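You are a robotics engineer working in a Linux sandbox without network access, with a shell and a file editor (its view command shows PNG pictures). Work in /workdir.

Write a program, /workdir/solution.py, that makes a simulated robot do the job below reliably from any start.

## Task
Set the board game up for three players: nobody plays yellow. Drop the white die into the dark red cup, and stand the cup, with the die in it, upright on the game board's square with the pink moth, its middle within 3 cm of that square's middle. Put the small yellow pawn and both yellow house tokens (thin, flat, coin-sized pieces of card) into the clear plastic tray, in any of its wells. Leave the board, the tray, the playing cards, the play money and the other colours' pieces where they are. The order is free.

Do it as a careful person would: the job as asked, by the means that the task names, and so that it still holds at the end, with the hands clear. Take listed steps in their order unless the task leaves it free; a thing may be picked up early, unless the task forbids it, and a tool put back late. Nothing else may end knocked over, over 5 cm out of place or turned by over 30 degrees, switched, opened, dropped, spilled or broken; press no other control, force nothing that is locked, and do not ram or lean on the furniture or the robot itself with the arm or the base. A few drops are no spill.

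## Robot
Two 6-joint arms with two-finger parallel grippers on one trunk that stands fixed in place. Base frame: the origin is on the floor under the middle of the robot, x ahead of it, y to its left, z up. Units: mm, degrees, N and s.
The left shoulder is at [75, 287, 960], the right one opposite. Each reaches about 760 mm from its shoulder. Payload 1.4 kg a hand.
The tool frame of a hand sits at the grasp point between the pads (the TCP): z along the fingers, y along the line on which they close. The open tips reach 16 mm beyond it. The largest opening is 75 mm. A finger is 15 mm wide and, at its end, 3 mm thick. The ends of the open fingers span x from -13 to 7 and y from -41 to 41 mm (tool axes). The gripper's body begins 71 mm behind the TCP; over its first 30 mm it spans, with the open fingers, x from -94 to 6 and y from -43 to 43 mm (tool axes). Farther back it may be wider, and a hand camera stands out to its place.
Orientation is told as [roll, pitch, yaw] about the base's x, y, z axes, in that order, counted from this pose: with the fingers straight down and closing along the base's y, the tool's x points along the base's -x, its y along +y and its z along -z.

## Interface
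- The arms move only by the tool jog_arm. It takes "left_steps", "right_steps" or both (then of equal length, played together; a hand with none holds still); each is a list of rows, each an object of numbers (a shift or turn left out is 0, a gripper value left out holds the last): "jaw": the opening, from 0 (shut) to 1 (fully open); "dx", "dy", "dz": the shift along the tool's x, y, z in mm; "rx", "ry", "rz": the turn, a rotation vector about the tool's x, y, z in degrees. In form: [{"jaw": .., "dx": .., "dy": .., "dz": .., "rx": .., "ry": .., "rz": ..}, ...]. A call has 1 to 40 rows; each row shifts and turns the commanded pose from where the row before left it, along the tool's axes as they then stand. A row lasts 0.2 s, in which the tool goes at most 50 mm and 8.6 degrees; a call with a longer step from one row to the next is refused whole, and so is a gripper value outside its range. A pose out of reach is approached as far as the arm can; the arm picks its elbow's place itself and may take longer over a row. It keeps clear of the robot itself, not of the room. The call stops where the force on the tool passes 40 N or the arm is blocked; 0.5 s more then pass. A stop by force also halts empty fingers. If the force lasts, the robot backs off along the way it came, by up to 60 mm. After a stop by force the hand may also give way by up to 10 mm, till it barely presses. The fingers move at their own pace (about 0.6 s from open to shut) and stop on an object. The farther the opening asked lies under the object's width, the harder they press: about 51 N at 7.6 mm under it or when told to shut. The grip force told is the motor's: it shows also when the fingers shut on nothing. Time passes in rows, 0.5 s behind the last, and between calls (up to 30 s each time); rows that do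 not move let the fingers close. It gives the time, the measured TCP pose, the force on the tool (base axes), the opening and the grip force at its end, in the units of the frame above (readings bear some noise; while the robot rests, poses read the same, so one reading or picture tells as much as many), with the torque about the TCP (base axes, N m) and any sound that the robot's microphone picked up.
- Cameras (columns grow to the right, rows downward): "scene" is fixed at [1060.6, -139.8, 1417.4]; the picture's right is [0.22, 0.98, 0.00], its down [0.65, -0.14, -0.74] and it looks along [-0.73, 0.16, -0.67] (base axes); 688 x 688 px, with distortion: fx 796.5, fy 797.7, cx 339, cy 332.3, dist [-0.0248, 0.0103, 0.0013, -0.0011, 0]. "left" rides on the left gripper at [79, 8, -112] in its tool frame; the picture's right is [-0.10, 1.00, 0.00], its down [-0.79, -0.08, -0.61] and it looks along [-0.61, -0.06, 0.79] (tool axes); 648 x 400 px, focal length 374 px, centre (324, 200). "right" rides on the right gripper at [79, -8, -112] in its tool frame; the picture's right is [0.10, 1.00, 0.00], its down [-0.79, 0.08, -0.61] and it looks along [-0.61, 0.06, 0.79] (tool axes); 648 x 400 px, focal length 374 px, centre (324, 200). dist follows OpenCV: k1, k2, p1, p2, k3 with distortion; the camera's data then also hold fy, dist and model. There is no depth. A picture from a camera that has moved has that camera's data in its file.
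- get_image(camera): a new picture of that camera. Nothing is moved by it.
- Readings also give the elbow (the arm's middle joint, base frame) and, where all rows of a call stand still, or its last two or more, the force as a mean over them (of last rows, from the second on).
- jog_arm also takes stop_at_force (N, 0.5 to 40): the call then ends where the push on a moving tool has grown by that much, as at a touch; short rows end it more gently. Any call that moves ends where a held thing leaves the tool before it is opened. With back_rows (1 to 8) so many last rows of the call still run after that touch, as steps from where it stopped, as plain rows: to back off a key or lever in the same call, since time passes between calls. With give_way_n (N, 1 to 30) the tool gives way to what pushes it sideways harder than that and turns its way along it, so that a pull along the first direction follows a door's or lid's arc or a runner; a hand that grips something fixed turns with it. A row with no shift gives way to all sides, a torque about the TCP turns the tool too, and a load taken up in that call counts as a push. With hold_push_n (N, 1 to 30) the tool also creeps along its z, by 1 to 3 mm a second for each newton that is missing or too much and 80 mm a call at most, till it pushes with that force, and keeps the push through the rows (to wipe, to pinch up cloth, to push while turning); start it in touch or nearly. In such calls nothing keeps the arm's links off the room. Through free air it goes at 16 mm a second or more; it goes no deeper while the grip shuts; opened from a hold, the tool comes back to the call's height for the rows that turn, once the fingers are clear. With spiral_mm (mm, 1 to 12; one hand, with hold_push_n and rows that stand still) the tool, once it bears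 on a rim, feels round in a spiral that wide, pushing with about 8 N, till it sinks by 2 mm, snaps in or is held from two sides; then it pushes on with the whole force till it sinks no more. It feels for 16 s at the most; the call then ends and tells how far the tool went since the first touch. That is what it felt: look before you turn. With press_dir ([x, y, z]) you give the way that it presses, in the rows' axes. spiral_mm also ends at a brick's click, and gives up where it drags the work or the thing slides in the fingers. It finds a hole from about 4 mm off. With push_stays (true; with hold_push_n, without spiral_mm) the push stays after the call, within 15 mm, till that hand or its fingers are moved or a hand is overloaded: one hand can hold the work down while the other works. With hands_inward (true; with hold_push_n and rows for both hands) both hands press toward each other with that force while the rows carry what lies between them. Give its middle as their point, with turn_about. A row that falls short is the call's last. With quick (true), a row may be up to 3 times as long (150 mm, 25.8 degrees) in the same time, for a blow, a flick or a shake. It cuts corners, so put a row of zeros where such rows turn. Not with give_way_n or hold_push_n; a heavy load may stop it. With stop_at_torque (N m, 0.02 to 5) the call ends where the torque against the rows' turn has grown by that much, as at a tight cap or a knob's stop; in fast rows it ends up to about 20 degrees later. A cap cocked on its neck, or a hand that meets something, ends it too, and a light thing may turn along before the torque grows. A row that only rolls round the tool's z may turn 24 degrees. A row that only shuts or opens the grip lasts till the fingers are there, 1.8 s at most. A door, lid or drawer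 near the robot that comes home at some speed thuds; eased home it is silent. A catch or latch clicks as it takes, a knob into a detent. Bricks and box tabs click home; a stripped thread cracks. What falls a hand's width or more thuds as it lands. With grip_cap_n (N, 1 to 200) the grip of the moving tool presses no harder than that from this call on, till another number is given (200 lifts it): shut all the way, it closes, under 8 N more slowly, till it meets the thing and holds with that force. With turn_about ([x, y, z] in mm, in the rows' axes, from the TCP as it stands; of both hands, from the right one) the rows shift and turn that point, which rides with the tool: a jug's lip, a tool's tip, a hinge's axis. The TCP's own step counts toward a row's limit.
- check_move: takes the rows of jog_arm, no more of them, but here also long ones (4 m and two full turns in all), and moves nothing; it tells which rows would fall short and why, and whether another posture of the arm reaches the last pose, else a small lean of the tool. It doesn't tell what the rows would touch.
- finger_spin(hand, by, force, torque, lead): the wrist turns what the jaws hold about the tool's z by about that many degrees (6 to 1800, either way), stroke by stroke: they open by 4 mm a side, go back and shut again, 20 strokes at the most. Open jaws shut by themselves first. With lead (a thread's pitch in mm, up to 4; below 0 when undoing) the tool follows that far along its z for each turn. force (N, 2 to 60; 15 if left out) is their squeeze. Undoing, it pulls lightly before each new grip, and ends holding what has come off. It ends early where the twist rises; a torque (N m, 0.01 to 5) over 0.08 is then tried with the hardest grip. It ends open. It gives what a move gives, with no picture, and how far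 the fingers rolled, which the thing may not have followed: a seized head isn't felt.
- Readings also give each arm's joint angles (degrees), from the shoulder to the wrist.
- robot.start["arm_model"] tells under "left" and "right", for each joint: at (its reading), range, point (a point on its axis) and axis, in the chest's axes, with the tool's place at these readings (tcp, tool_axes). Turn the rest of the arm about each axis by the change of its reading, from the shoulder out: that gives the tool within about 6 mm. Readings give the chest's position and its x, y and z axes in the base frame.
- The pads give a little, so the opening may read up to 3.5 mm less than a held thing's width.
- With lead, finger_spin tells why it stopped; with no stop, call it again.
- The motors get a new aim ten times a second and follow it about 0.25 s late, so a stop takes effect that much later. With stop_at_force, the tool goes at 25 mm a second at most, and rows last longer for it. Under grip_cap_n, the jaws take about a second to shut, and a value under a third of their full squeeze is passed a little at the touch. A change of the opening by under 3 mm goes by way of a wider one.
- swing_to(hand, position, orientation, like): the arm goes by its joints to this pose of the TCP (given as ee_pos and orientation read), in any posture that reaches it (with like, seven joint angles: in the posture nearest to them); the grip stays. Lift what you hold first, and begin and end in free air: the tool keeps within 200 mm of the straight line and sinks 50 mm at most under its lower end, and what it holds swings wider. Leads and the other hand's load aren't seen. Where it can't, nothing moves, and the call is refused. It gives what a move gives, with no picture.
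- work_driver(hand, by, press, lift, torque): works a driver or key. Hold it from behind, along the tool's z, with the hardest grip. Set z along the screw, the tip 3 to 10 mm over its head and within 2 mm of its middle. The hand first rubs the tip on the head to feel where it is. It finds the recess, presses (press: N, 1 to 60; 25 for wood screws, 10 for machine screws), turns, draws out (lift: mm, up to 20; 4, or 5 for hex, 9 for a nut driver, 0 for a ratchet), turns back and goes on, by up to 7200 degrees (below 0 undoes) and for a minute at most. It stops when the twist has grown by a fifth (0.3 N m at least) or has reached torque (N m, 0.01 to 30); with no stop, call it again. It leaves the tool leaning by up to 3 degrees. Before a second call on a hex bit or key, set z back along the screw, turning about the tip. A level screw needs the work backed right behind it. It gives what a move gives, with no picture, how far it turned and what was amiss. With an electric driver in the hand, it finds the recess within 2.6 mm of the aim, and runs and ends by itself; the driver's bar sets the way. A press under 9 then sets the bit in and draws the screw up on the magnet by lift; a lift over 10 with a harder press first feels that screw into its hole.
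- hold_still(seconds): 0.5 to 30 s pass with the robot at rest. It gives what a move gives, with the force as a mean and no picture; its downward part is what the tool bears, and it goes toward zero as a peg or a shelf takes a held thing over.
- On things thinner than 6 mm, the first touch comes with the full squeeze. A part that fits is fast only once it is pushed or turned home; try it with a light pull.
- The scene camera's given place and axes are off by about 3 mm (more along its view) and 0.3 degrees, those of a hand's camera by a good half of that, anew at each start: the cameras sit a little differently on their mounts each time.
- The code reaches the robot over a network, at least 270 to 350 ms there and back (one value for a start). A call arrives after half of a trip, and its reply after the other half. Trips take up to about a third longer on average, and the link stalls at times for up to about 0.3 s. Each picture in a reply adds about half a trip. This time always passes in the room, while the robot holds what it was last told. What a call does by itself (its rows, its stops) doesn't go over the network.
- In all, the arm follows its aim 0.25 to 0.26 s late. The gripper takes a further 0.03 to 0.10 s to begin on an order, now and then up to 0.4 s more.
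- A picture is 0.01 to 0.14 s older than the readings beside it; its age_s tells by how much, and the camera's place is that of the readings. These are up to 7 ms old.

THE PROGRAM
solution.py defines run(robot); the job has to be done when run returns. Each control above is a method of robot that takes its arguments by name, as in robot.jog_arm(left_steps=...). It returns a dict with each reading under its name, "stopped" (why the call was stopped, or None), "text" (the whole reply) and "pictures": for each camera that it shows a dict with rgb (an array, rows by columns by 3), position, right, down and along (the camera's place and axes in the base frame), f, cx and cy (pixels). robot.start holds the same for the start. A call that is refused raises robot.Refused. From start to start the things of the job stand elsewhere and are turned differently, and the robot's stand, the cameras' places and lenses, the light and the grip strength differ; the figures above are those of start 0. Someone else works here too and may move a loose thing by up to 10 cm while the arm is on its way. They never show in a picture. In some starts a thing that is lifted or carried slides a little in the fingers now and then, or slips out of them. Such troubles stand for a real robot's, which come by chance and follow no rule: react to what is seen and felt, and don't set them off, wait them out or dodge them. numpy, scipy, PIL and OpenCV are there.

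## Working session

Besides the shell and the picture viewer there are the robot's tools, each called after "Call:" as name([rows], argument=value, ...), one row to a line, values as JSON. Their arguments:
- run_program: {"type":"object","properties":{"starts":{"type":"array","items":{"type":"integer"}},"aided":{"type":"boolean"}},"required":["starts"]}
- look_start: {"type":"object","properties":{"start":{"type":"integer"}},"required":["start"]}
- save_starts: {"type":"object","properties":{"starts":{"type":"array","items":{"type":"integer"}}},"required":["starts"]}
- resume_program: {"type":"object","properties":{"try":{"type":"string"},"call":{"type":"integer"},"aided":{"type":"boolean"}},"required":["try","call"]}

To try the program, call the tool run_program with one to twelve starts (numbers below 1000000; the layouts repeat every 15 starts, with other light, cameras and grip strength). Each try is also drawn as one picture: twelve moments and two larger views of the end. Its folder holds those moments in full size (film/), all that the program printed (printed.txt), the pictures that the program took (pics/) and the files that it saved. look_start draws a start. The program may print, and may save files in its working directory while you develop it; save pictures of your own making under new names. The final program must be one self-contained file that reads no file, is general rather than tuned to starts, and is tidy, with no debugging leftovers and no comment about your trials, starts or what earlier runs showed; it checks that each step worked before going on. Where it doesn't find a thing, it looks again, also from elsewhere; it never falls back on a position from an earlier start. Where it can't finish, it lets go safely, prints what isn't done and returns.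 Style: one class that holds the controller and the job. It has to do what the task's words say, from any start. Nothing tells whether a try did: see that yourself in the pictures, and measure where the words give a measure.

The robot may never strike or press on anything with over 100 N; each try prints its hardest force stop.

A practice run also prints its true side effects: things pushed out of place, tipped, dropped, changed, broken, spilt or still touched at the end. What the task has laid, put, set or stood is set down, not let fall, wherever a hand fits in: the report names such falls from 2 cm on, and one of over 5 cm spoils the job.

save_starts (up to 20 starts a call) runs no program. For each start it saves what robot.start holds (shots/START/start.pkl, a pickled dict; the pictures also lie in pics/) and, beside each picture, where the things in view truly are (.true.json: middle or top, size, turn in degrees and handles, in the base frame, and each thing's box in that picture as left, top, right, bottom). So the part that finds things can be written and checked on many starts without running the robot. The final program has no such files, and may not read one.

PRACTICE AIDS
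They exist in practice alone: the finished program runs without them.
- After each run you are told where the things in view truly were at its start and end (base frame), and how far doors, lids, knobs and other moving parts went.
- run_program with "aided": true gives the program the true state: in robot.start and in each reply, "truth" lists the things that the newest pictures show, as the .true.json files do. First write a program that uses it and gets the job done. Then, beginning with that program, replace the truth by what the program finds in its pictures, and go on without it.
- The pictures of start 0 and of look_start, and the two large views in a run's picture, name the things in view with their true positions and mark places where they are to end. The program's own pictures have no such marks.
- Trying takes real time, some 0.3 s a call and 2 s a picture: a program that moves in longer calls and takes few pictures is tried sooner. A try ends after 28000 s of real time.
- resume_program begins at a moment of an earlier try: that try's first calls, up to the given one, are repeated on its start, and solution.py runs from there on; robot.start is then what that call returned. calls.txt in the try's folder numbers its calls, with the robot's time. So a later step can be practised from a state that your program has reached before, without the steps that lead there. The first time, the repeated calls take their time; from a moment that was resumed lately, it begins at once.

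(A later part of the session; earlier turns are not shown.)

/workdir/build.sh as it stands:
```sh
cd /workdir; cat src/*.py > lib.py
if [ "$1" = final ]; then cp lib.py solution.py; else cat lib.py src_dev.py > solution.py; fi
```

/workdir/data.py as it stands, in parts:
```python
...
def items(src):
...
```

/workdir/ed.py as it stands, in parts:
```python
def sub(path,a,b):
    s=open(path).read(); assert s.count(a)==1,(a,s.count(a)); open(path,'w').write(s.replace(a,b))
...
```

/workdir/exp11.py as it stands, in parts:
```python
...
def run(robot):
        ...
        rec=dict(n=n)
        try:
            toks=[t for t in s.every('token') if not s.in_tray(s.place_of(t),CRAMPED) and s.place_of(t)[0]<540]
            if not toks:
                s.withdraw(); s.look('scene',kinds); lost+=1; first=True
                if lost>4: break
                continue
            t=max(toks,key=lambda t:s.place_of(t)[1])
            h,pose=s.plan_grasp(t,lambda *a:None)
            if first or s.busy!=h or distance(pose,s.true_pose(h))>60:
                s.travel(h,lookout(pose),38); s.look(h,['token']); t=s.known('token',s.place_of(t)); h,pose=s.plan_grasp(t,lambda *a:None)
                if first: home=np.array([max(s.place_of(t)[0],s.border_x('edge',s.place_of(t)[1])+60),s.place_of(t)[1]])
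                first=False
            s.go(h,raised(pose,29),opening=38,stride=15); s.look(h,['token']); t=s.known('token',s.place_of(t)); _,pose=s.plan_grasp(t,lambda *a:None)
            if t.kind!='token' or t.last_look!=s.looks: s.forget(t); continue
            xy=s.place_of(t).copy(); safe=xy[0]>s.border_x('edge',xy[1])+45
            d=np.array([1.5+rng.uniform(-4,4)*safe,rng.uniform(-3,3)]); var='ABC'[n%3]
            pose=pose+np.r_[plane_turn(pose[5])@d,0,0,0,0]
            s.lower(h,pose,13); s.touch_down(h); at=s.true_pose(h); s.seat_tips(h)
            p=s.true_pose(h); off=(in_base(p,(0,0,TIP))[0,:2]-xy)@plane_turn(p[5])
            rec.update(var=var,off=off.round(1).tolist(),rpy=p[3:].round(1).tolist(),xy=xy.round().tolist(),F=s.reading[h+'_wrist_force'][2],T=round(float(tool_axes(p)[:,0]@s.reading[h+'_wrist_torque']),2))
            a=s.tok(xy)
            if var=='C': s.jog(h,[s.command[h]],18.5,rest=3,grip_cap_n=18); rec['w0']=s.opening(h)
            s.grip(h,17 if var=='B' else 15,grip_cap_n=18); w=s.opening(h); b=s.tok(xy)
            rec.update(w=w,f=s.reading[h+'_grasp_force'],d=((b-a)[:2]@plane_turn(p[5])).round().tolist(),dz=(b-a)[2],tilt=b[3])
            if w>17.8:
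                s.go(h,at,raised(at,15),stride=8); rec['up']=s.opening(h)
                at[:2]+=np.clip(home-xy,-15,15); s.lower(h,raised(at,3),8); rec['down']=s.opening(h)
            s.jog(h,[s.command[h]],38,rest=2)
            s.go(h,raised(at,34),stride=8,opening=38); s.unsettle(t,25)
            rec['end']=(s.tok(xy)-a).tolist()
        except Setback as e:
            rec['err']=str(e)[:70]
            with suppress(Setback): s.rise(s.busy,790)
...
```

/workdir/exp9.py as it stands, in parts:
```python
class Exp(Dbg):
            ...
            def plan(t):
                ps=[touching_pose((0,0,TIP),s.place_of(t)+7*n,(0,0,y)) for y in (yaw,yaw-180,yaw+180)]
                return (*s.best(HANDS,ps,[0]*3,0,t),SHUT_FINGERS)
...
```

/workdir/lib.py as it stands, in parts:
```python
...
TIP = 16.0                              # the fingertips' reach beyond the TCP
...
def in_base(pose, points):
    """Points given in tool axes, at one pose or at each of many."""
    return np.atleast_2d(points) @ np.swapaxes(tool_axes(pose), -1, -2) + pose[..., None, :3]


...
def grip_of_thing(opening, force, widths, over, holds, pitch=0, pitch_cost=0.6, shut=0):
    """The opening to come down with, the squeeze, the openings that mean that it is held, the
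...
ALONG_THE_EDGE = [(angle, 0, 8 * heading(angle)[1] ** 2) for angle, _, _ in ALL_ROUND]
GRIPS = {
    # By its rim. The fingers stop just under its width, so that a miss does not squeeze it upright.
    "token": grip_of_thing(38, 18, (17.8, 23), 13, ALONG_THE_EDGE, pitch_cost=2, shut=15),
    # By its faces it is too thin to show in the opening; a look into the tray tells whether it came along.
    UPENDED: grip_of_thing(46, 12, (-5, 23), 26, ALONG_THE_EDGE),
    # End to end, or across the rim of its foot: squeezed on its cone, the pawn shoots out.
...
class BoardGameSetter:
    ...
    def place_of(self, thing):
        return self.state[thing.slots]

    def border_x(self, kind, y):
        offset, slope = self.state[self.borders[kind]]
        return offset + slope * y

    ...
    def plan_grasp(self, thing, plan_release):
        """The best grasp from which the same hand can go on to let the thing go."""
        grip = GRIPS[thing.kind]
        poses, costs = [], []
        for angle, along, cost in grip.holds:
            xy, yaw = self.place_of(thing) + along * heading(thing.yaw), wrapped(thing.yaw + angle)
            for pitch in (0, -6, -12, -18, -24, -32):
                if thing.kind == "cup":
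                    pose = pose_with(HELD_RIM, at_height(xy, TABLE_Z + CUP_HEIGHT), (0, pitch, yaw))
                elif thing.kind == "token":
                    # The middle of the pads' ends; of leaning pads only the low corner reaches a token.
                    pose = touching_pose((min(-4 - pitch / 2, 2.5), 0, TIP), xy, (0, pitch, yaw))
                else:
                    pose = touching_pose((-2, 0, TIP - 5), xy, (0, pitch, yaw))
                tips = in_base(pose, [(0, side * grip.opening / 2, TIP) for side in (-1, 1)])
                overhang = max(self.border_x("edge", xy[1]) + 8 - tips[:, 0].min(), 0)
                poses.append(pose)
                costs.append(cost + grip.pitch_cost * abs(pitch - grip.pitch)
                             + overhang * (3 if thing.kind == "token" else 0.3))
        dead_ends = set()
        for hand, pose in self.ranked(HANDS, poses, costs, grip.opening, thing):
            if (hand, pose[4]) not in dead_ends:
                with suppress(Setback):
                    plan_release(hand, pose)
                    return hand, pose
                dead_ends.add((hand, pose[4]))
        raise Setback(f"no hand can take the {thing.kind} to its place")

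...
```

Call:
run_program(starts=[12,8,10,2,6,14], aided=true)

```text
start 12: the program ran to its end; ended at 1144 s after 664 calls; force stops 0; side effects: none; picture: runs/038_start12/film.png
truly, at the start (base frame, mm): die middle [447.0, -50.0, 746.0], turned -154.0 degrees; dice cup middle [433.0, -162.0, 778.0], turned 83.0 degrees; pink moth square top [545.0, -219.0, 741.0], turned -90.0 degrees; yellow pawn middle [425.0, 53.0, 745.0], turned -90.0 degrees; clear game tray middle [570.0, 60.0, 753.0], turned 0.0 degrees; yellow house token middle [388.0, 150.0, 740.0], turned 129.0 degrees; yellow house token middle [390.0, 294.0, 740.0], turned -71.0 degrees; yellow-backed golden moth card middle [450.0, -247.0, 744.0]; yellow-backed silver whale card middle [453.0, -247.0, 746.0]; yellow-backed night moth card middle [449.0, -247.0, 743.0]; yellow-backed white egret card middle [453.0, -247.0, 745.0]; yellow-backed sand crab card middle [447.0, -249.0, 742.0]; yellow-backed purple crab card middle [443.0, -249.0, 740.0]; yellow-backed red crane card middle [452.0, -248.0, 745.0]; yellow-backed turtle card middle [445.0, -251.0, 741.0]; yellow-backed speckled hen card middle [451.0, -250.0, 744.0]
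truly, at the end (base frame, mm): die middle [447.0, -50.0, 746.0], turned -154.0 degrees; dice cup middle [433.0, -162.0, 778.0], turned 83.0 degrees; pink moth square top [545.0, -219.0, 741.0], turned -90.0 degrees; yellow pawn middle [425.0, 53.0, 745.0], turned -90.0 degrees; clear game tray middle [570.0, 60.0, 753.0], turned 0.0 degrees; yellow house token middle [434.0, 226.0, 740.0], turned 135.0 degrees; yellow house token middle [435.0, 297.0, 740.0], turned -76.0 degrees; blue-backed golden carp card middle [454.0, -352.0, 746.0]; blue-backed blue whale card middle [452.0, -343.0, 741.0]; blue-backed squid card middle [450.0, -357.0, 741.0]; yellow-backed purple crab card middle [443.0, -249.0, 740.0]; yellow-backed turtle card middle [445.0, -251.0, 741.0]; blue-backed golden pheasant card middle [457.0, -353.0, 745.0]; blue-backed green snail card middle [455.0, -342.0, 742.0]; blue-backed green carp card middle [457.0, -348.0, 745.0]; blue-backed yellow fish card middle [453.0, -359.0, 742.0]

start 8: the program ran to its end; ended at 1261 s after 734 calls; force stops 0; side effects: none; picture: runs/038_start8/film.png
truly, at the start (base frame, mm): die middle [398.0, 15.0, 746.0], turned 83.0 degrees; dice cup middle [417.0, -80.0, 778.0], turned 65.0 degrees; pink moth square top [545.0, -169.0, 741.0], turned -90.0 degrees; yellow pawn middle [425.0, 103.0, 745.0], turned -90.0 degrees; clear game tray middle [619.0, 164.0, 753.0], turned -19.0 degrees; yellow house token middle [426.0, 334.0, 740.0], turned -93.0 degrees; yellow house token middle [503.0, 399.0, 740.0], turned 13.0 degrees; yellow-backed golden moth card middle [450.0, -197.0, 744.0]; yellow-backed purple crab card middle [443.0, -199.0, 740.0]; yellow-backed silver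 whale card middle [453.0, -197.0, 746.0]; yellow-backed night moth card middle [449.0, -197.0, 743.0]; yellow-backed sand crab card middle [447.0, -199.0, 742.0]; yellow-backed red crane card middle [452.0, -198.0, 745.0]; yellow-backed turtle card middle [445.0, -201.0, 741.0]; yellow-backed speckled hen card middle [451.0, -200.0, 744.0]; yellow-backed starfish card middle [456.0, -203.0, 742.0]
truly, at the end (base frame, mm): die middle [398.0, 15.0, 746.0], turned 83.0 degrees; dice cup middle [417.0, -80.0, 778.0], turned 65.0 degrees; pink moth square top [545.0, -169.0, 741.0], turned -90.0 degrees; yellow pawn middle [425.0, 103.0, 745.0], turned -90.0 degrees; clear game tray middle [619.0, 164.0, 753.0], turned -19.0 degrees; yellow house token middle [426.0, 334.0, 740.0], turned -93.0 degrees; yellow house token middle [504.0, 401.0, 740.0], turned 30.0 degrees; blue-backed golden carp card middle [454.0, -302.0, 746.0]; blue-backed squid card middle [450.0, -307.0, 741.0]; blue-backed pink moth card middle [449.0, -297.0, 740.0]; blue-backed blue whale card middle [452.0, -293.0, 741.0]; blue-backed golden pheasant card middle [457.0, -303.0, 745.0]; blue-backed green carp card middle [457.0, -298.0, 745.0]; blue-backed brown snail card middle [457.0, -306.0, 744.0]; blue-backed green snail card middle [455.0, -292.0, 742.0]; blue-backed grey heron card middle [457.0, -294.0, 744.0]
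truly, parts that move: game box lid turns from 0 (shut) to 150 (open) degrees: -0 at the start, -0 to -0 on the way, -0 at the end

start 10: the program ran to its end; ended at 1184 s after 679 calls; force stops 0; side effects: none; picture: runs/038_start10/film.png
truly, at the start (base frame, mm): die middle [431.0, 24.0, 746.0], turned 47.0 degrees; dice cup middle [432.0, -68.0, 778.0], turned 123.0 degrees; pink moth square top [545.0, -169.0, 741.0], turned -90.0 degrees; yellow pawn middle [425.0, 103.0, 745.0], turned -90.0 degrees; clear game tray middle [601.0, 94.0, 753.0], turned 4.0 degrees; yellow house token middle [410.0, 147.0, 740.0], turned 94.0 degrees; yellow house token middle [457.0, 400.0, 740.0], turned -156.0 degrees; yellow-backed golden moth card middle [450.0, -197.0, 744.0]; yellow-backed purple crab card middle [443.0, -199.0, 740.0]; yellow-backed night moth card middle [449.0, -197.0, 743.0]; yellow-backed silver whale card middle [453.0, -197.0, 746.0]; yellow-backed sand crab card middle [447.0, -199.0, 742.0]; yellow-backed red crane card middle [452.0, -198.0, 745.0]; yellow-backed turtle card middle [445.0, -201.0, 741.0]; yellow-backed speckled hen card middle [451.0, -200.0, 744.0]; yellow-backed starfish card middle [456.0, -203.0, 742.0]
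truly, at the end (base frame, mm): die middle [431.0, 24.0, 746.0], turned 47.0 degrees; dice cup middle [432.0, -68.0, 778.0], turned 123.0 degrees; pink moth square top [545.0, -169.0, 741.0], turned -90.0 degrees; yellow pawn middle [425.0, 103.0, 745.0], turned -90.0 degrees; clear game tray middle [601.0, 94.0, 753.0], turned 4.0 degrees; yellow house token middle [410.0, 147.0, 740.0], turned 94.0 degrees; yellow house token middle [456.0, 399.0, 740.0], turned -166.0 degrees; blue-backed golden carp card middle [454.0, -302.0, 746.0]; blue-backed squid card middle [450.0, -307.0, 741.0]; blue-backed pink moth card middle [449.0, -297.0, 740.0]; blue-backed yellow fish card middle [453.0, -309.0, 742.0]; blue-backed golden pheasant card middle [457.0, -303.0, 745.0]; blue-backed blue whale card middle [452.0, -293.0, 741.0]; blue-backed red beetle card middle [455.0, -307.0, 743.0]; blue-backed brown snail card middle [457.0, -306.0, 744.0]; blue-backed green carp card middle [457.0, -298.0, 745.0]
truly, parts that move: game box lid turns from 0 (shut) to 150 (open) degrees: -0 at the start, -0 to -0 on the way, -0 at the end

start 2: the program ran to its end; ended at 1156 s after 675 calls; force stops 0; side effects: none; picture: runs/038_start2/film.png
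truly, at the start (base frame, mm): die middle [371.0, 4.0, 746.0], turned -86.0 degrees; dice cup middle [363.0, -83.0, 778.0], turned 0.0 degrees; pink moth square top [495.0, -219.0, 741.0], turned -90.0 degrees; yellow pawn middle [375.0, 53.0, 745.0], turned -90.0 degrees; clear game tray middle [543.0, 106.0, 753.0], turned 159.0 degrees; yellow house token middle [375.0, 177.0, 740.0], turned -112.0 degrees; yellow house token middle [378.0, 275.0, 740.0], turned -34.0 degrees; yellow-backed silver whale card middle [403.0, -247.0, 746.0]; yellow-backed golden moth card middle [400.0, -247.0, 744.0]; yellow-backed night moth card middle [399.0, -247.0, 743.0]; yellow-backed red crane card middle [402.0, -248.0, 745.0]; yellow-backed sand crab card middle [397.0, -249.0, 742.0]; yellow-backed purple crab card middle [393.0, -249.0, 740.0]; yellow-backed turtle card middle [395.0, -251.0, 741.0]; yellow-backed speckled hen card middle [401.0, -250.0, 744.0]; yellow-backed starfish card middle [406.0, -253.0, 742.0]
truly, at the end (base frame, mm): die middle [371.0, 4.0, 746.0], turned -86.0 degrees; dice cup middle [363.0, -83.0, 778.0], turned 0.0 degrees; pink moth square top [495.0, -219.0, 741.0], turned -90.0 degrees; yellow pawn middle [375.0, 53.0, 745.0], turned -90.0 degrees; clear game tray middle [543.0, 106.0, 753.0], turned 159.0 degrees; yellow house token middle [375.0, 177.0, 740.0], turned -112.0 degrees; yellow house token middle [390.0, 272.0, 740.0], turned -46.0 degrees; blue-backed golden carp card middle [404.0, -352.0, 746.0]; blue-backed pink moth card middle [399.0, -347.0, 740.0]; blue-backed blue whale card middle [402.0, -343.0, 741.0]; blue-backed squid card middle [400.0, -357.0, 741.0]; blue-backed golden pheasant card middle [407.0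, -353.0, 745.0]; blue-backed green snail card middle [405.0, -342.0, 742.0]; blue-backed green carp card middle [407.0, -348.0, 745.0]; blue-backed grey heron card middle [407.0, -344.0, 744.0]; blue-backed yellow fish card middle [403.0, -359.0, 742.0]

start 6: the program ran to its end; ended at 1169 s after 692 calls; force stops 0; side effects: none; picture: runs/038_start6/film.png
truly, at the start (base frame, mm): die middle [408.0, 30.0, 746.0], turned 131.0 degrees; dice cup middle [416.0, -109.0, 778.0], turned 149.0 degrees; pink moth square top [545.0, -169.0, 741.0], turned -90.0 degrees; yellow pawn middle [425.0, 103.0, 745.0], turned -90.0 degrees; clear game tray middle [576.0, 232.0, 753.0], turned -1.0 degrees; yellow house token middle [393.0, 76.0, 740.0], turned 171.0 degrees; yellow house token middle [447.0, 354.0, 740.0], turned 124.0 degrees; yellow-backed purple crab card middle [443.0, -199.0, 740.0]; yellow-backed golden moth card middle [450.0, -197.0, 744.0]; yellow-backed sand crab card middle [447.0, -199.0, 742.0]; yellow-backed night moth card middle [449.0, -197.0, 743.0]; yellow-backed silver whale card middle [453.0, -197.0, 746.0]; yellow-backed turtle card middle [445.0, -201.0, 741.0]; yellow-backed white egret card middle [453.0, -197.0, 745.0]; yellow-backed red crane card middle [452.0, -198.0, 745.0]; yellow-backed speckled hen card middle [451.0, -200.0, 744.0]
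truly, at the end (base frame, mm): die middle [408.0, 30.0, 746.0], turned 131.0 degrees; dice cup middle [416.0, -109.0, 778.0], turned 149.0 degrees; pink moth square top [545.0, -169.0, 741.0], turned -90.0 degrees; yellow pawn middle [425.0, 103.0, 745.0], turned -90.0 degrees; clear game tray middle [576.0, 232.0, 753.0], turned -1.0 degrees; yellow house token middle [393.0, 76.0, 740.0], turned 171.0 degrees; yellow house token middle [447.0, 348.0, 740.0], turned 135.0 degrees; blue-backed golden carp card middle [454.0, -302.0, 746.0]; blue-backed squid card middle [450.0, -307.0, 741.0]; blue-backed pink moth card middle [449.0, -297.0, 740.0]; blue-backed golden pheasant card middle [457.0, -303.0, 745.0]; blue-backed blue whale card middle [452.0, -293.0, 741.0]; blue-backed green carp card middle [457.0, -298.0, 745.0]; blue-backed green snail card middle [455.0, -292.0, 742.0]; blue-backed grey heron card middle [457.0, -294.0, 744.0]; yellow-backed turtle card middle [445.0, -201.0, 741.0]

start 14: the program ran to its end; ended at 1155 s after 694 calls; force stops 0; side effects: none; picture: runs/038_start14/film.png
truly, at the start (base frame, mm): die middle [348.0, -27.0, 746.0], turned 31.0 degrees; dice cup middle [375.0, -123.0, 778.0], turned 169.0 degrees; pink moth square top [495.0, -218.0, 741.0], turned -90.0 degrees; yellow pawn middle [375.0, 53.0, 745.0], turned -90.0 degrees; clear game tray middle [542.0, 84.0, 753.0], turned -178.0 degrees; yellow house token middle [402.0, 242.0, 740.0], turned -14.0 degrees; yellow house token middle [404.0, 315.0, 740.0], turned -81.0 degrees; yellow-backed golden moth card middle [401.0, -247.0, 744.0]; yellow-backed silver whale card middle [403.0, -246.0, 746.0]; yellow-backed night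 moth card middle [400.0, -247.0, 743.0]; yellow-backed white egret card middle [404.0, -247.0, 745.0]; yellow-backed red crane card middle [403.0, -248.0, 745.0]; yellow-backed sand crab card middle [398.0, -249.0, 742.0]; yellow-backed purple crab card middle [394.0, -249.0, 740.0]; yellow-backed turtle card middle [396.0, -251.0, 741.0]; yellow-backed speckled hen card middle [402.0, -250.0, 744.0]
truly, at the end (base frame, mm): die middle [348.0, -27.0, 746.0], turned 31.0 degrees; dice cup middle [375.0, -123.0, 778.0], turned 169.0 degrees; pink moth square top [495.0, -218.0, 741.0], turned -90.0 degrees; yellow pawn middle [375.0, 53.0, 745.0], turned -90.0 degrees; clear game tray middle [542.0, 84.0, 753.0], turned -178.0 degrees; yellow house token middle [402.0, 242.0, 740.0], turned -14.0 degrees; yellow house token middle [403.0, 313.0, 740.0], turned -75.0 degrees; blue-backed golden carp card middle [405.0, -352.0, 746.0]; blue-backed pink moth card middle [400.0, -347.0, 740.0]; blue-backed blue whale card middle [403.0, -343.0, 741.0]; blue-backed squid card middle [401.0, -357.0, 741.0]; blue-backed golden pheasant card middle [407.0, -353.0, 745.0]; blue-backed green snail card middle [406.0, -342.0, 742.0]; blue-backed green carp card middle [408.0, -348.0, 745.0]; blue-backed grey heron card middle [408.0, -344.0, 744.0]; blue-backed yellow fish card middle [404.0, -359.0, 742.0]
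```

```bash
cd /workdir; cat > a12.py <<'E'
import json,glob,sys,numpy as np
R=[]
for f in sorted(sum((glob.glob(f'runs/{r}_*/exp.txt') for r in sys.argv[1:]),[])):
    for l in open(f):
        r=json.loads(l); r['run']=f.split('/')[1]; R.append(r)
for v in sorted({r.get('var','-') for r in R}):
    S=[r for r in R if r.get('var','-')==v and 'w' in r]
    if not S: continue
    ok=[r for r in S if r['w']>18.5 and r.get('up',19)>18.5 and 'err' not in r]
    print(v,len(S),'ok',len(ok),'miss',sum(r['w']<=18.5 for r in S),'err',sum('err' in r for r in S),'w %.2f f %.1f'%(np.mean([r['w'] for r in ok]),np.mean([r['f'] for r in ok])),'tilted>=3:',sum(3<=r['tilt']<=177 for r in ok))
for r in R:
    if 'w' not in r or r['w']<=18.5 or r.get('up',19)<=18.5 or 'err' in r or 5<=r['tilt']<=175: print({k:v for k,v in r.items() if k not in('xy','F')})
o=np.array([r['off'][0] for r in R if 'w' in r and r['w']>18.5]); print(np.histogram(o,np.arange(-12,8))[0])
E
python a12.py 038 | cut -c1-300
```

```text
A 84 ok 83 miss 0 err 1 w 19.46 f 15.1 tilted>=3: 1
B 84 ok 84 miss 0 err 0 w 19.48 f 15.1 tilted>=3: 0
C 84 ok 83 miss 0 err 1 w 19.47 f 15.2 tilted>=3: 1
{'n': 5, 'var': 'C', 'off': [0.3, -1.8], 'rpy': [0.0, 0.2, -0.3], 'T': -0.08, 'w0': 19.6, 'w': 19.1, 'f': 15.6, 'd': [0.0, -3.0], 'dz': 1.0, 'tilt': 0.0, 'err': 'a move ended early: stopped in row 5 (left hand): the held thing left ', 'run': '038_start12'}
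{'n': 15, 'var': 'A', 'off': [4.5, 1.7], 'rpy': [-0.1, 0.5, -0.3], 'T': 0.05, 'w': 19.2, 'f': 15.7, 'd': [-1.0, 2.0], 'dz': 1.0, 'tilt': 0.0, 'up': 19.2, 'err': 'a move ended early: stopped in row 3 (left hand): the held thing left ', 'run': '038_start6'}
[ 0  0  0  0  5 15 23 21 35 30 20 24 22 18 13 11  6  5  4]
```

```bash
cd /workdir; cat ed.py; python - <<'E'
import json,glob,numpy as np
for f in sorted(glob.glob('runs/038_*/exp.txt')):
    R=[json.loads(l) for l in open(f)]
    print(f,[ (v,min(r['f'] for r in R if r.get('var')==v),min(r['w'] for r in R if r.get('var')==v)) for v in 'ABC'])
from ed import *
sub(K,'grip_of_thing(38, 18, (17.8, 23), 13, ALONG_THE_EDGE, pitch_cost=2, shut=15)','grip_of_thing(38, 18, (18.3, 23), 13, ALONG_THE_EDGE, pitch_cost=2, shut=17)')
sub(C,'min(-4 - pitch / 2, 2.5)','min(-2 - pitch / 2, 3)')
E
sh build.sh
python - <<'E'
s=open('/workdir/exp11.py').read()
s=s.replace("N=42","N=40\ndef plan(s,t,n):\n    GRIPS['token'].pitch=(-6,-12,-18,-24,-32)[n%5]\n    return s.plan_grasp(t,lambda *a:None)")
s=s.replace("h,pose=s.plan_grasp(t,lambda *a:None)","h,pose=plan(s,t,n)").replace("_,pose=s.plan_grasp(t,lambda *a:None)","_,pose=plan(s,t,n)")
s=s.replace("d=np.array([1.5+rng.uniform(-4,4)*safe,rng.uniform(-3,3)]); var='ABC'[n%3]","d=np.array([1+rng.uniform(-4,4)*safe,rng.uniform(-2,2)]); var='B'")
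s=s.replace("off=(in_base(p,(0,0,TIP))[0,:2]-xy)","off=(in_base(p,(6,0,TIP))[0,:2]-xy)").replace("if w>17.8","if w>18.3").replace("s.border_x('edge',s.place_of(t)[1])+60","s.border_x('edge',s.place_of(t)[1])+90")
open('/workdir/exp12.py','w').write(s)
E
cat lib.py exp12.py > solution.py
```

```text
def sub(path,a,b):
    s=open(path).read(); assert s.count(a)==1,(a,s.count(a)); open(path,'w').write(s.replace(a,b))
H,V,K,C='src/10_head.py','src/20_vision.py','src/30_kinds.py','src/40_ctrl.py'
runs/038_start10/exp.txt [('A', 14.3, 19.2), ('B', 13.5, 19.1), ('C', 13.9, 19.2)]
runs/038_start12/exp.txt [('A', 13.9, 19.3), ('B', 14.4, 19.1), ('C', 14.5, 19.1)]
runs/038_start14/exp.txt [('A', 11.9, 19.1), ('B', 10.3, 19.2), ('C', 13.1, 19.3)]
runs/038_start2/exp.txt [('A', 14.2, 19.2), ('B', 14.5, 19.2), ('C', 13.9, 19.3)]
runs/038_start6/exp.txt [('A', 14.1, 19.2), ('B', 12.7, 19.2), ('C', 14.1, 19.2)]
runs/038_start8/exp.txt [('A', 13.9, 19.1), ('B', 15.5, 19.2), ('C', 15.1, 19.2)]
```

Call:
run_program(starts=[4,8,10], aided=true)

```text
start 4: the program ran to its end; ended at 1094 s after 620 calls; force stops 0; side effects: none; picture: runs/039_start4/film.png
truly, at the start (base frame, mm): die middle [449.0, 37.0, 746.0], turned -177.0 degrees; dice cup middle [476.0, -171.0, 778.0], turned -174.0 degrees; pink moth square top [595.0, -219.0, 741.0], turned -90.0 degrees; yellow pawn middle [475.0, 53.0, 745.0], turned -90.0 degrees; clear game tray middle [672.0, 171.0, 753.0], turned 134.0 degrees; yellow house token middle [488.0, 227.0, 740.0], turned 43.0 degrees; yellow house token middle [453.0, 185.0, 740.0], turned -43.0 degrees; yellow-backed purple crab card middle [493.0, -249.0, 740.0]; yellow-backed sand crab card middle [497.0, -249.0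, 742.0]; yellow-backed golden moth card middle [500.0, -247.0, 744.0]; yellow-backed night moth card middle [499.0, -247.0, 743.0]; yellow-backed turtle card middle [495.0, -251.0, 741.0]; yellow-backed silver whale card middle [503.0, -247.0, 746.0]; yellow-backed red crane card middle [502.0, -248.0, 745.0]; yellow-backed speckled hen card middle [501.0, -250.0, 744.0]; yellow-backed starfish card middle [506.0, -253.0, 742.0]
truly, at the end (base frame, mm): die middle [449.0, 37.0, 746.0], turned -177.0 degrees; dice cup middle [476.0, -171.0, 778.0], turned -174.0 degrees; pink moth square top [595.0, -219.0, 741.0], turned -90.0 degrees; yellow pawn middle [475.0, 53.0, 745.0], turned -90.0 degrees; clear game tray middle [672.0, 171.0, 753.0], turned 134.0 degrees; yellow house token middle [511.0, 224.0, 740.0], turned -30.0 degrees; yellow house token middle [453.0, 185.0, 740.0], turned -43.0 degrees; blue-backed golden carp card middle [504.0, -352.0, 746.0]; blue-backed squid card middle [500.0, -357.0, 741.0]; yellow-backed purple crab card middle [493.0, -249.0, 740.0]; blue-backed blue whale card middle [502.0, -343.0, 741.0]; yellow-backed turtle card middle [495.0, -251.0, 741.0]; blue-backed green snail card middle [505.0, -342.0, 742.0]; yellow-backed sand crab card middle [497.0, -249.0, 742.0]; blue-backed yellow fish card middle [503.0, -359.0, 742.0]; blue-backed golden pheasant card middle [507.0, -353.0, 745.0]

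start 8: the program ran to its end; ended at 299 s after 155 calls; force stops 0; side effects: yellow token on the floor; yellow token on the floor; yellow token was dropped, not set down; yellow token was dropped, not set down; yellow house token was let fall 74 cm into its place; yellow house token was let fall 74 cm into its place; picture: runs/039_start8/film.png
truly, at the start (base frame, mm): die middle [398.0, 15.0, 746.0], turned 83.0 degrees; dice cup middle [417.0, -80.0, 778.0], turned 65.0 degrees; pink moth square top [545.0, -169.0, 741.0], turned -90.0 degrees; yellow pawn middle [425.0, 103.0, 745.0], turned -90.0 degrees; clear game tray middle [619.0, 164.0, 753.0], turned -19.0 degrees; yellow house token middle [426.0, 334.0, 740.0], turned -93.0 degrees; yellow house token middle [503.0, 399.0, 740.0], turned 13.0 degrees; yellow-backed golden moth card middle [450.0, -197.0, 744.0]; yellow-backed purple crab card middle [443.0, -199.0, 740.0]; yellow-backed silver whale card middle [453.0, -197.0, 746.0]; yellow-backed night moth card middle [449.0, -197.0, 743.0]; yellow-backed sand crab card middle [447.0, -199.0, 742.0]; yellow-backed red crane card middle [452.0, -198.0, 745.0]; yellow-backed turtle card middle [445.0, -201.0, 741.0]; yellow-backed speckled hen card middle [451.0, -200.0, 744.0]; yellow-backed starfish card middle [456.0, -203.0, 742.0]
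truly, at the end (base frame, mm): die middle [398.0, 15.0, 746.0], turned 83.0 degrees; dice cup middle [417.0, -80.0, 778.0], turned 65.0 degrees; pink moth square top [545.0, -169.0, 741.0], turned -90.0 degrees; yellow pawn middle [425.0, 103.0, 745.0], turned -90.0 degrees; clear game tray middle [619.0, 164.0, 753.0], turned -19.0 degrees; blue-backed golden carp card middle [454.0, -302.0, 746.0]; blue-backed squid card middle [450.0, -307.0, 741.0]; blue-backed pink moth card middle [449.0, -297.0, 740.0]; blue-backed blue whale card middle [452.0, -293.0, 741.0]; blue-backed golden pheasant card middle [457.0, -303.0, 745.0]; blue-backed green carp card middle [457.0, -298.0, 745.0]; blue-backed brown snail card middle [457.0, -306.0, 744.0]; blue-backed green snail card middle [455.0, -292.0, 742.0]; blue-backed grey heron card middle [457.0, -294.0, 744.0]; yellow-backed turtle card middle [445.0, -201.0, 741.0]; yellow-backed purple crab card middle [443.0, -199.0, 740.0]
truly, parts that move: game box lid turns from 0 (shut) to 150 (open) degrees: -0 at the start, -0 to -0 on the way, -0 at the end

start 10: the program ran to its end; ended at 1047 s after 584 calls; force stops 0; side effects: none; picture: runs/039_start10/film.png
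truly, at the start (base frame, mm): die middle [431.0, 24.0, 746.0], turned 47.0 degrees; dice cup middle [432.0, -68.0, 778.0], turned 123.0 degrees; pink moth square top [545.0, -169.0, 741.0], turned -90.0 degrees; yellow pawn middle [425.0, 103.0, 745.0], turned -90.0 degrees; clear game tray middle [601.0, 94.0, 753.0], turned 4.0 degrees; yellow house token middle [410.0, 147.0, 740.0], turned 94.0 degrees; yellow house token middle [457.0, 400.0, 740.0], turned -156.0 degrees; yellow-backed golden moth card middle [450.0, -197.0, 744.0]; yellow-backed purple crab card middle [443.0, -199.0, 740.0]; yellow-backed night moth card middle [449.0, -197.0, 743.0]; yellow-backed silver whale card middle [453.0, -197.0, 746.0]; yellow-backed sand crab card middle [447.0, -199.0, 742.0]; yellow-backed red crane card middle [452.0, -198.0, 745.0]; yellow-backed turtle card middle [445.0, -201.0, 741.0]; yellow-backed speckled hen card middle [451.0, -200.0, 744.0]; yellow-backed starfish card middle [456.0, -203.0, 742.0]
truly, at the end (base frame, mm): die middle [431.0, 24.0, 746.0], turned 47.0 degrees; dice cup middle [432.0, -68.0, 778.0], turned 123.0 degrees; pink moth square top [545.0, -169.0, 741.0], turned -90.0 degrees; yellow pawn middle [425.0, 103.0, 745.0], turned -90.0 degrees; clear game tray middle [601.0, 94.0, 753.0], turned 4.0 degrees; yellow house token middle [410.0, 147.0, 740.0], turned 94.0 degrees; yellow house token middle [465.0, 402.0, 740.0], turned -88.0 degrees; game box lid middle [530.0, 744.0, 777.0], turned to -0.0 degrees (shut 0.0, open 150.0); game box middle [530.0, 750.0, 758.0], turned 0.0 degrees; blue-backed golden carp card middle [454.0, -302.0, 746.0]; blue-backed squid card middle [450.0, -307.0, 741.0]; blue-backed pink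 moth card middle [449.0, -297.0, 740.0]; blue-backed yellow fish card middle [453.0, -309.0, 742.0]; blue-backed golden pheasant card middle [457.0, -303.0, 745.0]; blue-backed blue whale card middle [452.0, -293.0, 741.0]; blue-backed red beetle card middle [455.0, -307.0, 743.0]
truly, parts that move: game box lid turns from 0 (shut) to 150 (open) degrees: -0 at the start, -0 to -0 on the way, -0 at the end
```

```bash
cd /workdir; python - <<'E'
import json,glob,numpy as np
for f in sorted(glob.glob('runs/039_*/exp.txt')):
    print(f)
    R=[json.loads(l) for l in open(f)]
    for r in sorted(R,key=lambda r:(round(r['rpy'][1]/6),r['off'][0]) if 'off' in r else (99,0)):
        if 'off' not in r: print(r); continue
        print(r['n'],'p%d y%d'%(r['rpy'][1],r['rpy'][2]),'r',r['rpy'][0],'off',r['off'],'w',r.get('w'),r.get('up'),r.get('down'),'d',r.get('d'),'t',r.get('tilt'),'end',[int(x) for x in r.get('end',[])],r.get('err','')[20:45],'' if r.get('down',0)>18.3 else '<<<')
E
```

```text
runs/039_start10/exp.txt
4 p-31 y0 r -0.2 off [-5.2, 1.6] w 19.4 19.5 19.5 d [2.0, 4.0] t 1.0 end [2, -1, 0, 0]  
29 p-31 y0 r -0.1 off [-5.0, -0.4] w 19.4 19.4 19.4 d [2.0, 2.0] t 1.0 end [1, 0, 0, 0]  
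14 p-31 y0 r 0.0 off [-3.7, -3.2] w 19.5 19.5 19.5 d [2.0, -1.0] t 1.0 end [3, -3, 0, 0]  
39 p-30 y0 r -0.1 off [-2.5, 0.1] w 18.3 None None d [-5.0, 2.0] t 0.0 end [-5, 2, 0, 0]  <<<
24 p-31 y0 r -0.1 off [-2.2, -2.4] w 19.4 19.4 19.4 d [2.0, -0.0] t 0.0 end [12, -5, 0, 0]  
19 p-31 y0 r -0.1 off [-1.3, -1.8] w 18.7 17.3 17.3 d [-0.0, -1.0] t 0.0 end [0, -1, 0, 0]  <<<
34 p-32 y0 r -0.2 off [1.4, 0.8] w 17.0 None None d [-2.0, 3.0] t 0.0 end [-2, 3, 0, 0]  <<<
9 p-30 y0 r -0.1 off [3.2, -0.6] w 17.3 None None d [0.0, 0.0] t 0.0 end [0, 0, 0, 0]  <<<
33 p-22 y0 r -0.1 off [-5.3, -1.1] w 19.7 19.7 19.7 d [5.0, -0.0] t 0.0 end [2, -1, 0, 0]  
38 p-23 y0 r -0.3 off [-4.0, -0.9] w 19.1 19.1 19.1 d [3.0, 1.0] t 6.0 end [11, -2, 0, 0]  
8 p-23 y0 r 0.1 off [-1.9, -1.3] w 19.4 19.4 19.4 d [1.0, 1.0] t 0.0 end [1, 1, 0, 0]  
13 p-23 y0 r 0.0 off [-1.8, 1.3] w 19.3 19.3 19.3 d [2.0, 3.0] t 1.0 end [-7, 0, 0, 0]  
18 p-23 y0 r 0.2 off [-1.3, -0.2] w 19.1 None None d [2.0, 1.0] t 9.0 end [] stopped in row 3 (left ha <<<
3 p-23 y0 r -0.0 off [-0.7, 1.5] w 16.2 None None d [-4.0, 3.0] t 0.0 end [-4, 3, 0, 0]  <<<
28 p-22 y0 r -0.2 off [1.0, -0.5] w 17.5 None None d [-2.0, 3.0] t 0.0 end [-2, 3, 0, 0]  <<<
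23 p-23 y0 r -0.2 off [2.3, 1.6] w 18.5 17.8 17.8 d [-1.0, 4.0] t 0.0 end [-2, 3, 0, 0]  <<<
2 p-17 y0 r -0.2 off [-6.2, 0.4] w 19.1 19.1 19.1 d [0.0, 2.0] t 0.0 end [-1, -1, 0, 0]  
27 p-17 y0 r -0.2 off [-5.6, -1.0] w 19.2 19.2 19.2 d [3.0, 1.0] t 1.0 end [-2, -4, 0, 0]  
7 p-17 y0 r 0.1 off [-4.1, -1.6] w 19.4 19.4 19.4 d [3.0, 1.0] t 1.0 end [0, 0, 0, 0]  
22 p-17 y0 r 0.0 off [-1.0, -0.2] w 19.5 19.5 19.5 d [7.0, 3.0] t 1.0 end [13, -7, 0, 0]  
12 p-17 y0 r -0.3 off [-0.5, 0.3] w 19.4 19.4 19.4 d [2.0, 2.0] t 0.0 end [5, 0, 0, 0]  
32 p-17 y0 r 0.0 off [-0.4, 1.9] w 19.7 19.7 19.7 d [6.0, 5.0] t 0.0 end [-6, 0, 0, 0]  
37 p-17 y0 r -0.3 off [0.8, 0.7] w 17.7 None None d [-7.0, 0.0] t 0.0 end [-7, 0, 0, 0]  <<<
17 p-17 y0 r 0.2 off [1.5, 0.3] w 17.7 None None d [-8.0, 0.0] t 0.0 end [-8, 0, 0, 0]  <<<
31 p-11 y0 r -0.4 off [-5.3, 1.1] w 19.2 19.2 19.2 d [3.0, 3.0] t 1.0 end [6, -2, 0, 0]  
11 p-11 y0 r -0.2 off [-4.4, 1.7] w 19.2 19.2 19.2 d [1.0, 5.0] t 0.0 end [-3, 1, 0, 0]  
1 p-11 y0 r -0.1 off [-4.0, 1.3] w 19.7 19.8 19.8 d [2.0, 2.0] t 0.0 end [1, -1, 0, 0]  
26 p-11 y0 r -0.3 off [-1.2, 2.3] w 19.5 19.5 19.5 d [1.0, 3.0] t 0.0 end [2, 1, 0, 0]  
36 p-11 y0 r -0.2 off [-0.0, 1.3] w 19.6 19.6 19.6 d [3.0, 3.0] t 0.0 end [-4, 1, 0, 0]  
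21 p-11 y0 r -0.2 off [1.0, 0.7] w 16.7 None None d [-14.0, 3.0] t 0.0 end [-14, 3, 0, 0]  <<<
6 p-11 y0 r -0.2 off [1.1, 1.0] w 19.2 19.2 19.2 d [3.0, 3.0] t 0.0 end [-2, 1, 0, 0]  
16 p-10 y0 r -0.3 off [1.4, -0.0] w 17.7 None None d [-3.0, 1.0] t 0.0 end [-3, 1, 0, 0]  <<<
15 p-4 y0 r -0.1 off [-6.6, -0.7] w 19.4 19.4 19.4 d [-1.0, -0.0] t 0.0 end [4, 1, 0, 0]  
5 p-4 y0 r -0.1 off [-6.3, -1.5] w 19.6 19.6 19.6 d [-0.0, -2.0] t 0.0 end [5, -4, 0, 0]  
25 p-4 y0 r -0.1 off [-5.3, 2.2] w 19.7 19.7 19.7 d [0.0, 1.0] t 0.0 end [4, 3, 0, 0]  
0 p-5 y0 r 0.0 off [-0.7, 1.2] w 19.4 19.4 19.4 d [-1.0, 1.0] t 3.0 end [8, 3, 0, 0]  
30 p-5 y0 r 0.0 off [-0.1, 2.6] w 19.3 19.3 None d [-0.0, 3.0] t 0.0 end [] stopped in row 3 (left ha <<<
35 p-5 y0 r 0.0 off [0.4, -0.5] w 19.1 19.1 19.1 d [-0.0, -1.0] t 0.0 end [6, -3, 0, 0]  
10 p-5 y0 r -0.2 off [1.7, 1.5] w 19.7 19.7 19.7 d [0.0, 0.0] t 0.0 end [0, 0, 0, 0]  
20 p-5 y0 r 0.0 off [3.9, 2.1] w 17.4 None None d [-9.0, 2.0] t 0.0 end [-9, 2, 0, 0]  <<<
runs/039_start4/exp.txt
39 p-32 y14 r -0.1 off [-5.4, 1.6] w 19.7 19.7 19.7 d [3.0, -5.0] t 179.0 end [-5, 5, 0, 0]  
4 p-31 y0 r -0.0 off [-3.6, -1.3] w 17.5 None None d [-2.0, -5.0] t 0.0 end [-2, -5, 0, 0]  <<<
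9 p-31 y14 r -0.3 off [-3.6, 1.1] w 19.9 19.9 19.9 d [3.0, -5.0] t 1.0 end [-1, 4, 0, 0]  
29 p-30 y-14 r 0.8 off [-2.4, -2.5] w 19.5 19.5 19.5 d [437.0, 343.0] t 180.0 end [0, 0, 0, 0]  
14 p-32 y0 r -0.3 off [-1.8, 1.6] w 19.5 19.5 19.5 d [-2.0, -4.0] t 3.0 end [12, 10, 0, 0]  
24 p-30 y0 r 0.5 off [-1.6, 0.8] w 16.8 None None d [-2.0, -3.0] t 180.0 end [-2, -3, 0, 0]  <<<
34 p-31 y-14 r 0.7 off [1.0, -2.0] w 18.5 17.1 17.1 d [439.0, 347.0] t 180.0 end [512, 221, 740, 180]  <<<
19 p-31 y-15 r 0.8 off [1.1, -1.3] w 17.0 None None d [-2.0, -5.0] t 0.0 end [-3, -4, 0, 0]  <<<
33 p-22 y-14 r 0.5 off [-6.2, -1.9] w 19.3 19.3 19.3 d [445.0, 344.0] t 179.0 end [0, 0, 0, 0]  
38 p-23 y14 r 0.0 off [-5.6, -1.2] w 19.6 19.6 19.6 d [4.0, -6.0] t 179.0 end [5, -5, 0, 0]  
23 p-23 y0 r 0.4 off [-4.5, -1.2] w 19.6 19.6 19.6 d [4.0, -5.0] t 179.0 end [5, 0, 0, 0]  
18 p-23 y-15 r 0.5 off [-4.0, 1.0] w 19.9 19.9 19.9 d [-2.0, 0.0] t 5.0 end [11, 8, 0, 0]  
3 p-22 y0 r -0.1 off [-3.3, -0.8] w 19.4 19.4 19.4 d [2.0, -4.0] t 0.0 end [4, -3, 0, 0]  
28 p-23 y-15 r 0.5 off [-2.9, 0.0] w 19.1 None None d [-1.0, -2.0] t 170.0 end [] stopped in row 5 (left ha <<<
13 p-22 y0 r -0.0 off [-1.3, -0.4] w 17.5 None None d [-14.0, -3.0] t 0.0 end [-14, -3, 0, 0]  <<<
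8 p-23 y14 r -0.5 off [3.8, -1.3] w 17.6 None None d [-2.0, -3.0] t 0.0 end [-1, -3, 0, 0]  <<<
17 p-16 y-15 r 0.2 off [-5.5, -0.0] w 19.0 None None d [0.0, -1.0] t 1.0 end [] stopped in row 4 (left ha <<<
37 p-17 y15 r -0.1 off [-2.7, 2.3] w 19.5 19.5 19.5 d [1.0, -1.0] t 176.0 end [-4, 1, 0, 0]  
7 p-17 y15 r -0.1 off [-2.6, -1.2] w 19.8 19.8 19.8 d [5.0, -5.0] t 1.0 end [1, -4, 0, 0]  
22 p-17 y0 r 0.5 off [-2.5, -1.9] w 19.2 19.2 19.2 d [0.0, -5.0] t 180.0 end [0, 0, 0, 0]  
12 p-17 y0 r -0.0 off [-1.5, 0.2] w 17.6 None None d [4.0, -2.0] t 8.0 end [4, -3, 0, 0]  <<<
2 p-17 y0 r 0.3 off [-0.5, 0.1] w 19.4 19.4 19.4 d [3.0, -3.0] t 0.0 end [-2, 2, 0, 0]  
32 p-17 y-14 r 0.5 off [0.4, 0.5] w 19.7 19.7 19.7 d [441.0, 343.0] t 180.0 end [0, 0, 0, 0]  
27 p-17 y-14 r 0.4 off [1.2, 1.3] w 17.3 None None d [-2.0, -1.0] t 180.0 end [-2, 0, 0, 0]  <<<
21 p-10 y0 r 0.2 off [-5.5, -0.2] w 19.3 19.3 19.3 d [501.0, 218.0] t 180.0 end [511, 222, 740, 180]  
26 p-10 y-14 r 0.5 off [-4.9, -0.1] w 19.4 19.4 19.4 d [3.0, -3.0] t 178.0 end [-15, -2, 0, 0]  
16 p-10 y-15 r 0.4 off [-2.9, -3.2] w 21.5 18.4 16.7 d [-26.0, -12.0] t 0.0 end [-28, -5, 0, 0]  <<<
1 p-11 y0 r -0.1 off [-2.4, 0.7] w 19.5 19.5 19.5 d [3.0, -2.0] t 0.0 end [14, -2, 0, 0]  
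31 p-11 y-15 r 0.0 off [-2.2, -1.0] w 19.4 19.4 19.4 d [3.0, -2.0] t 180.0 end [-517, -223, -740, -180]  
6 p-10 y14 r 0.2 off [-2.0, 0.2] w 19.9 19.9 20.0 d [1.0, -4.0] t 0.0 end [-2, 2, 0, 0]  
11 p-10 y0 r 0.2 off [-1.0, -3.3] w 16.6 None None d [-2.0, -6.0] t 0.0 end [-2, -5, 0, 0]  <<<
36 p-11 y14 r 0.2 off [-1.0, -0.8] w 19.6 19.6 19.6 d [561.0, 77.0] t 179.0 end [515, 223, 740, 180]  
5 p-5 y30 r 0.5 off [-6.6, 0.2] w 19.2 19.2 19.2 d [-2.0, -3.0] t 0.0 end [1, 7, 0, 0]  
25 p-5 y14 r -0.0 off [-5.8, 1.6] w 19.5 19.4 19.4 d [10.0, 2.0] t 178.0 end [14, 7, 0, 0]  
0 p-5 y0 r 0.6 off [-5.5, -1.1] w 19.5 19.5 19.5 d [0.0, -2.0] t 0.0 end [13, -3, 0, 0]  
15 p-4 y0 r 0.2 off [-5.1, -0.5] w 19.5 19.5 19.5 d [0.0, -2.0] t 0.0 end [13, 7, 0, 0]  
35 p-5 y0 r 0.2 off [-4.2, -0.7] w 19.6 19.6 19.6 d [1.0, -1.0] t 179.0 end [-512, -221, -740, -180]  
20 p-4 y0 r 0.1 off [-3.4, -0.2] w None None None d None t None end [] stopped in row 6 (left ha <<<
30 p-5 y0 r -0.0 off [-1.2, -0.7] w 19.8 19.8 19.8 d [513.0, 221.0] t 180.0 end [517, 223, 740, 180]  
10 p-5 y14 r 0.2 off [0.8, -2.5] w 18.8 16.7 16.7 d [-4.0, -3.0] t 0.0 end [-7, -4, 0, 0]  <<<
runs/039_start8/exp.txt
4 p-30 y0 r 0.6 off [-3.0, -0.2] w 17.8 None None d [49.0, 2.0] t 0.0 end [49, 2, 0, 0]  <<<
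9 p-31 y0 r 0.1 off [1.9, -1.0] w 17.5 None None d [-153.0, -29.0] t 0.0 end [-153, -29, 0, 0]  <<<
3 p-22 y0 r 0.3 off [-4.5, -1.5] w 18.2 None None d [2.0, 1.0] t 0.0 end [2, 2, 0, 0]  <<<
2 p-16 y0 r 0.4 off [-6.0, 0.2] w 17.0 None None d [2.0, 0.0] t 27.0 end [2, 0, 0, 0]  <<<
12 p-17 y0 r 0.3 off [3.2, 0.6] w 17.1 None None d [-192.0, 18.0] t 0.0 end [-192, 17, -740, 0]  <<<
5 p-17 y0 r 0.1 off [3.4, -2.6] w 17.1 None None d [-16.0, -3.0] t 0.0 end [-16, -3, 0, 0]  <<<
1 p-11 y0 r -0.3 off [-4.8, 2.0] w 18.9 18.9 18.9 d [0.0, 6.0] t 0.0 end [-2, 3, 0, 0]  
6 p-11 y0 r 0.2 off [2.3, 2.8] w 17.3 None None d [112.0, 66.0] t 0.0 end [112, 66, 0, 0]  <<<
0 p-5 y0 r 0.1 off [-4.5, -1.4] w 19.4 19.4 19.4 d [-0.0, -1.0] t 0.0 end [0, -3, 0, 0]  
{'n': 10, 'err': 'no token is in sight'}
{'n': 13, 'err': 'no token is in sight'}
```

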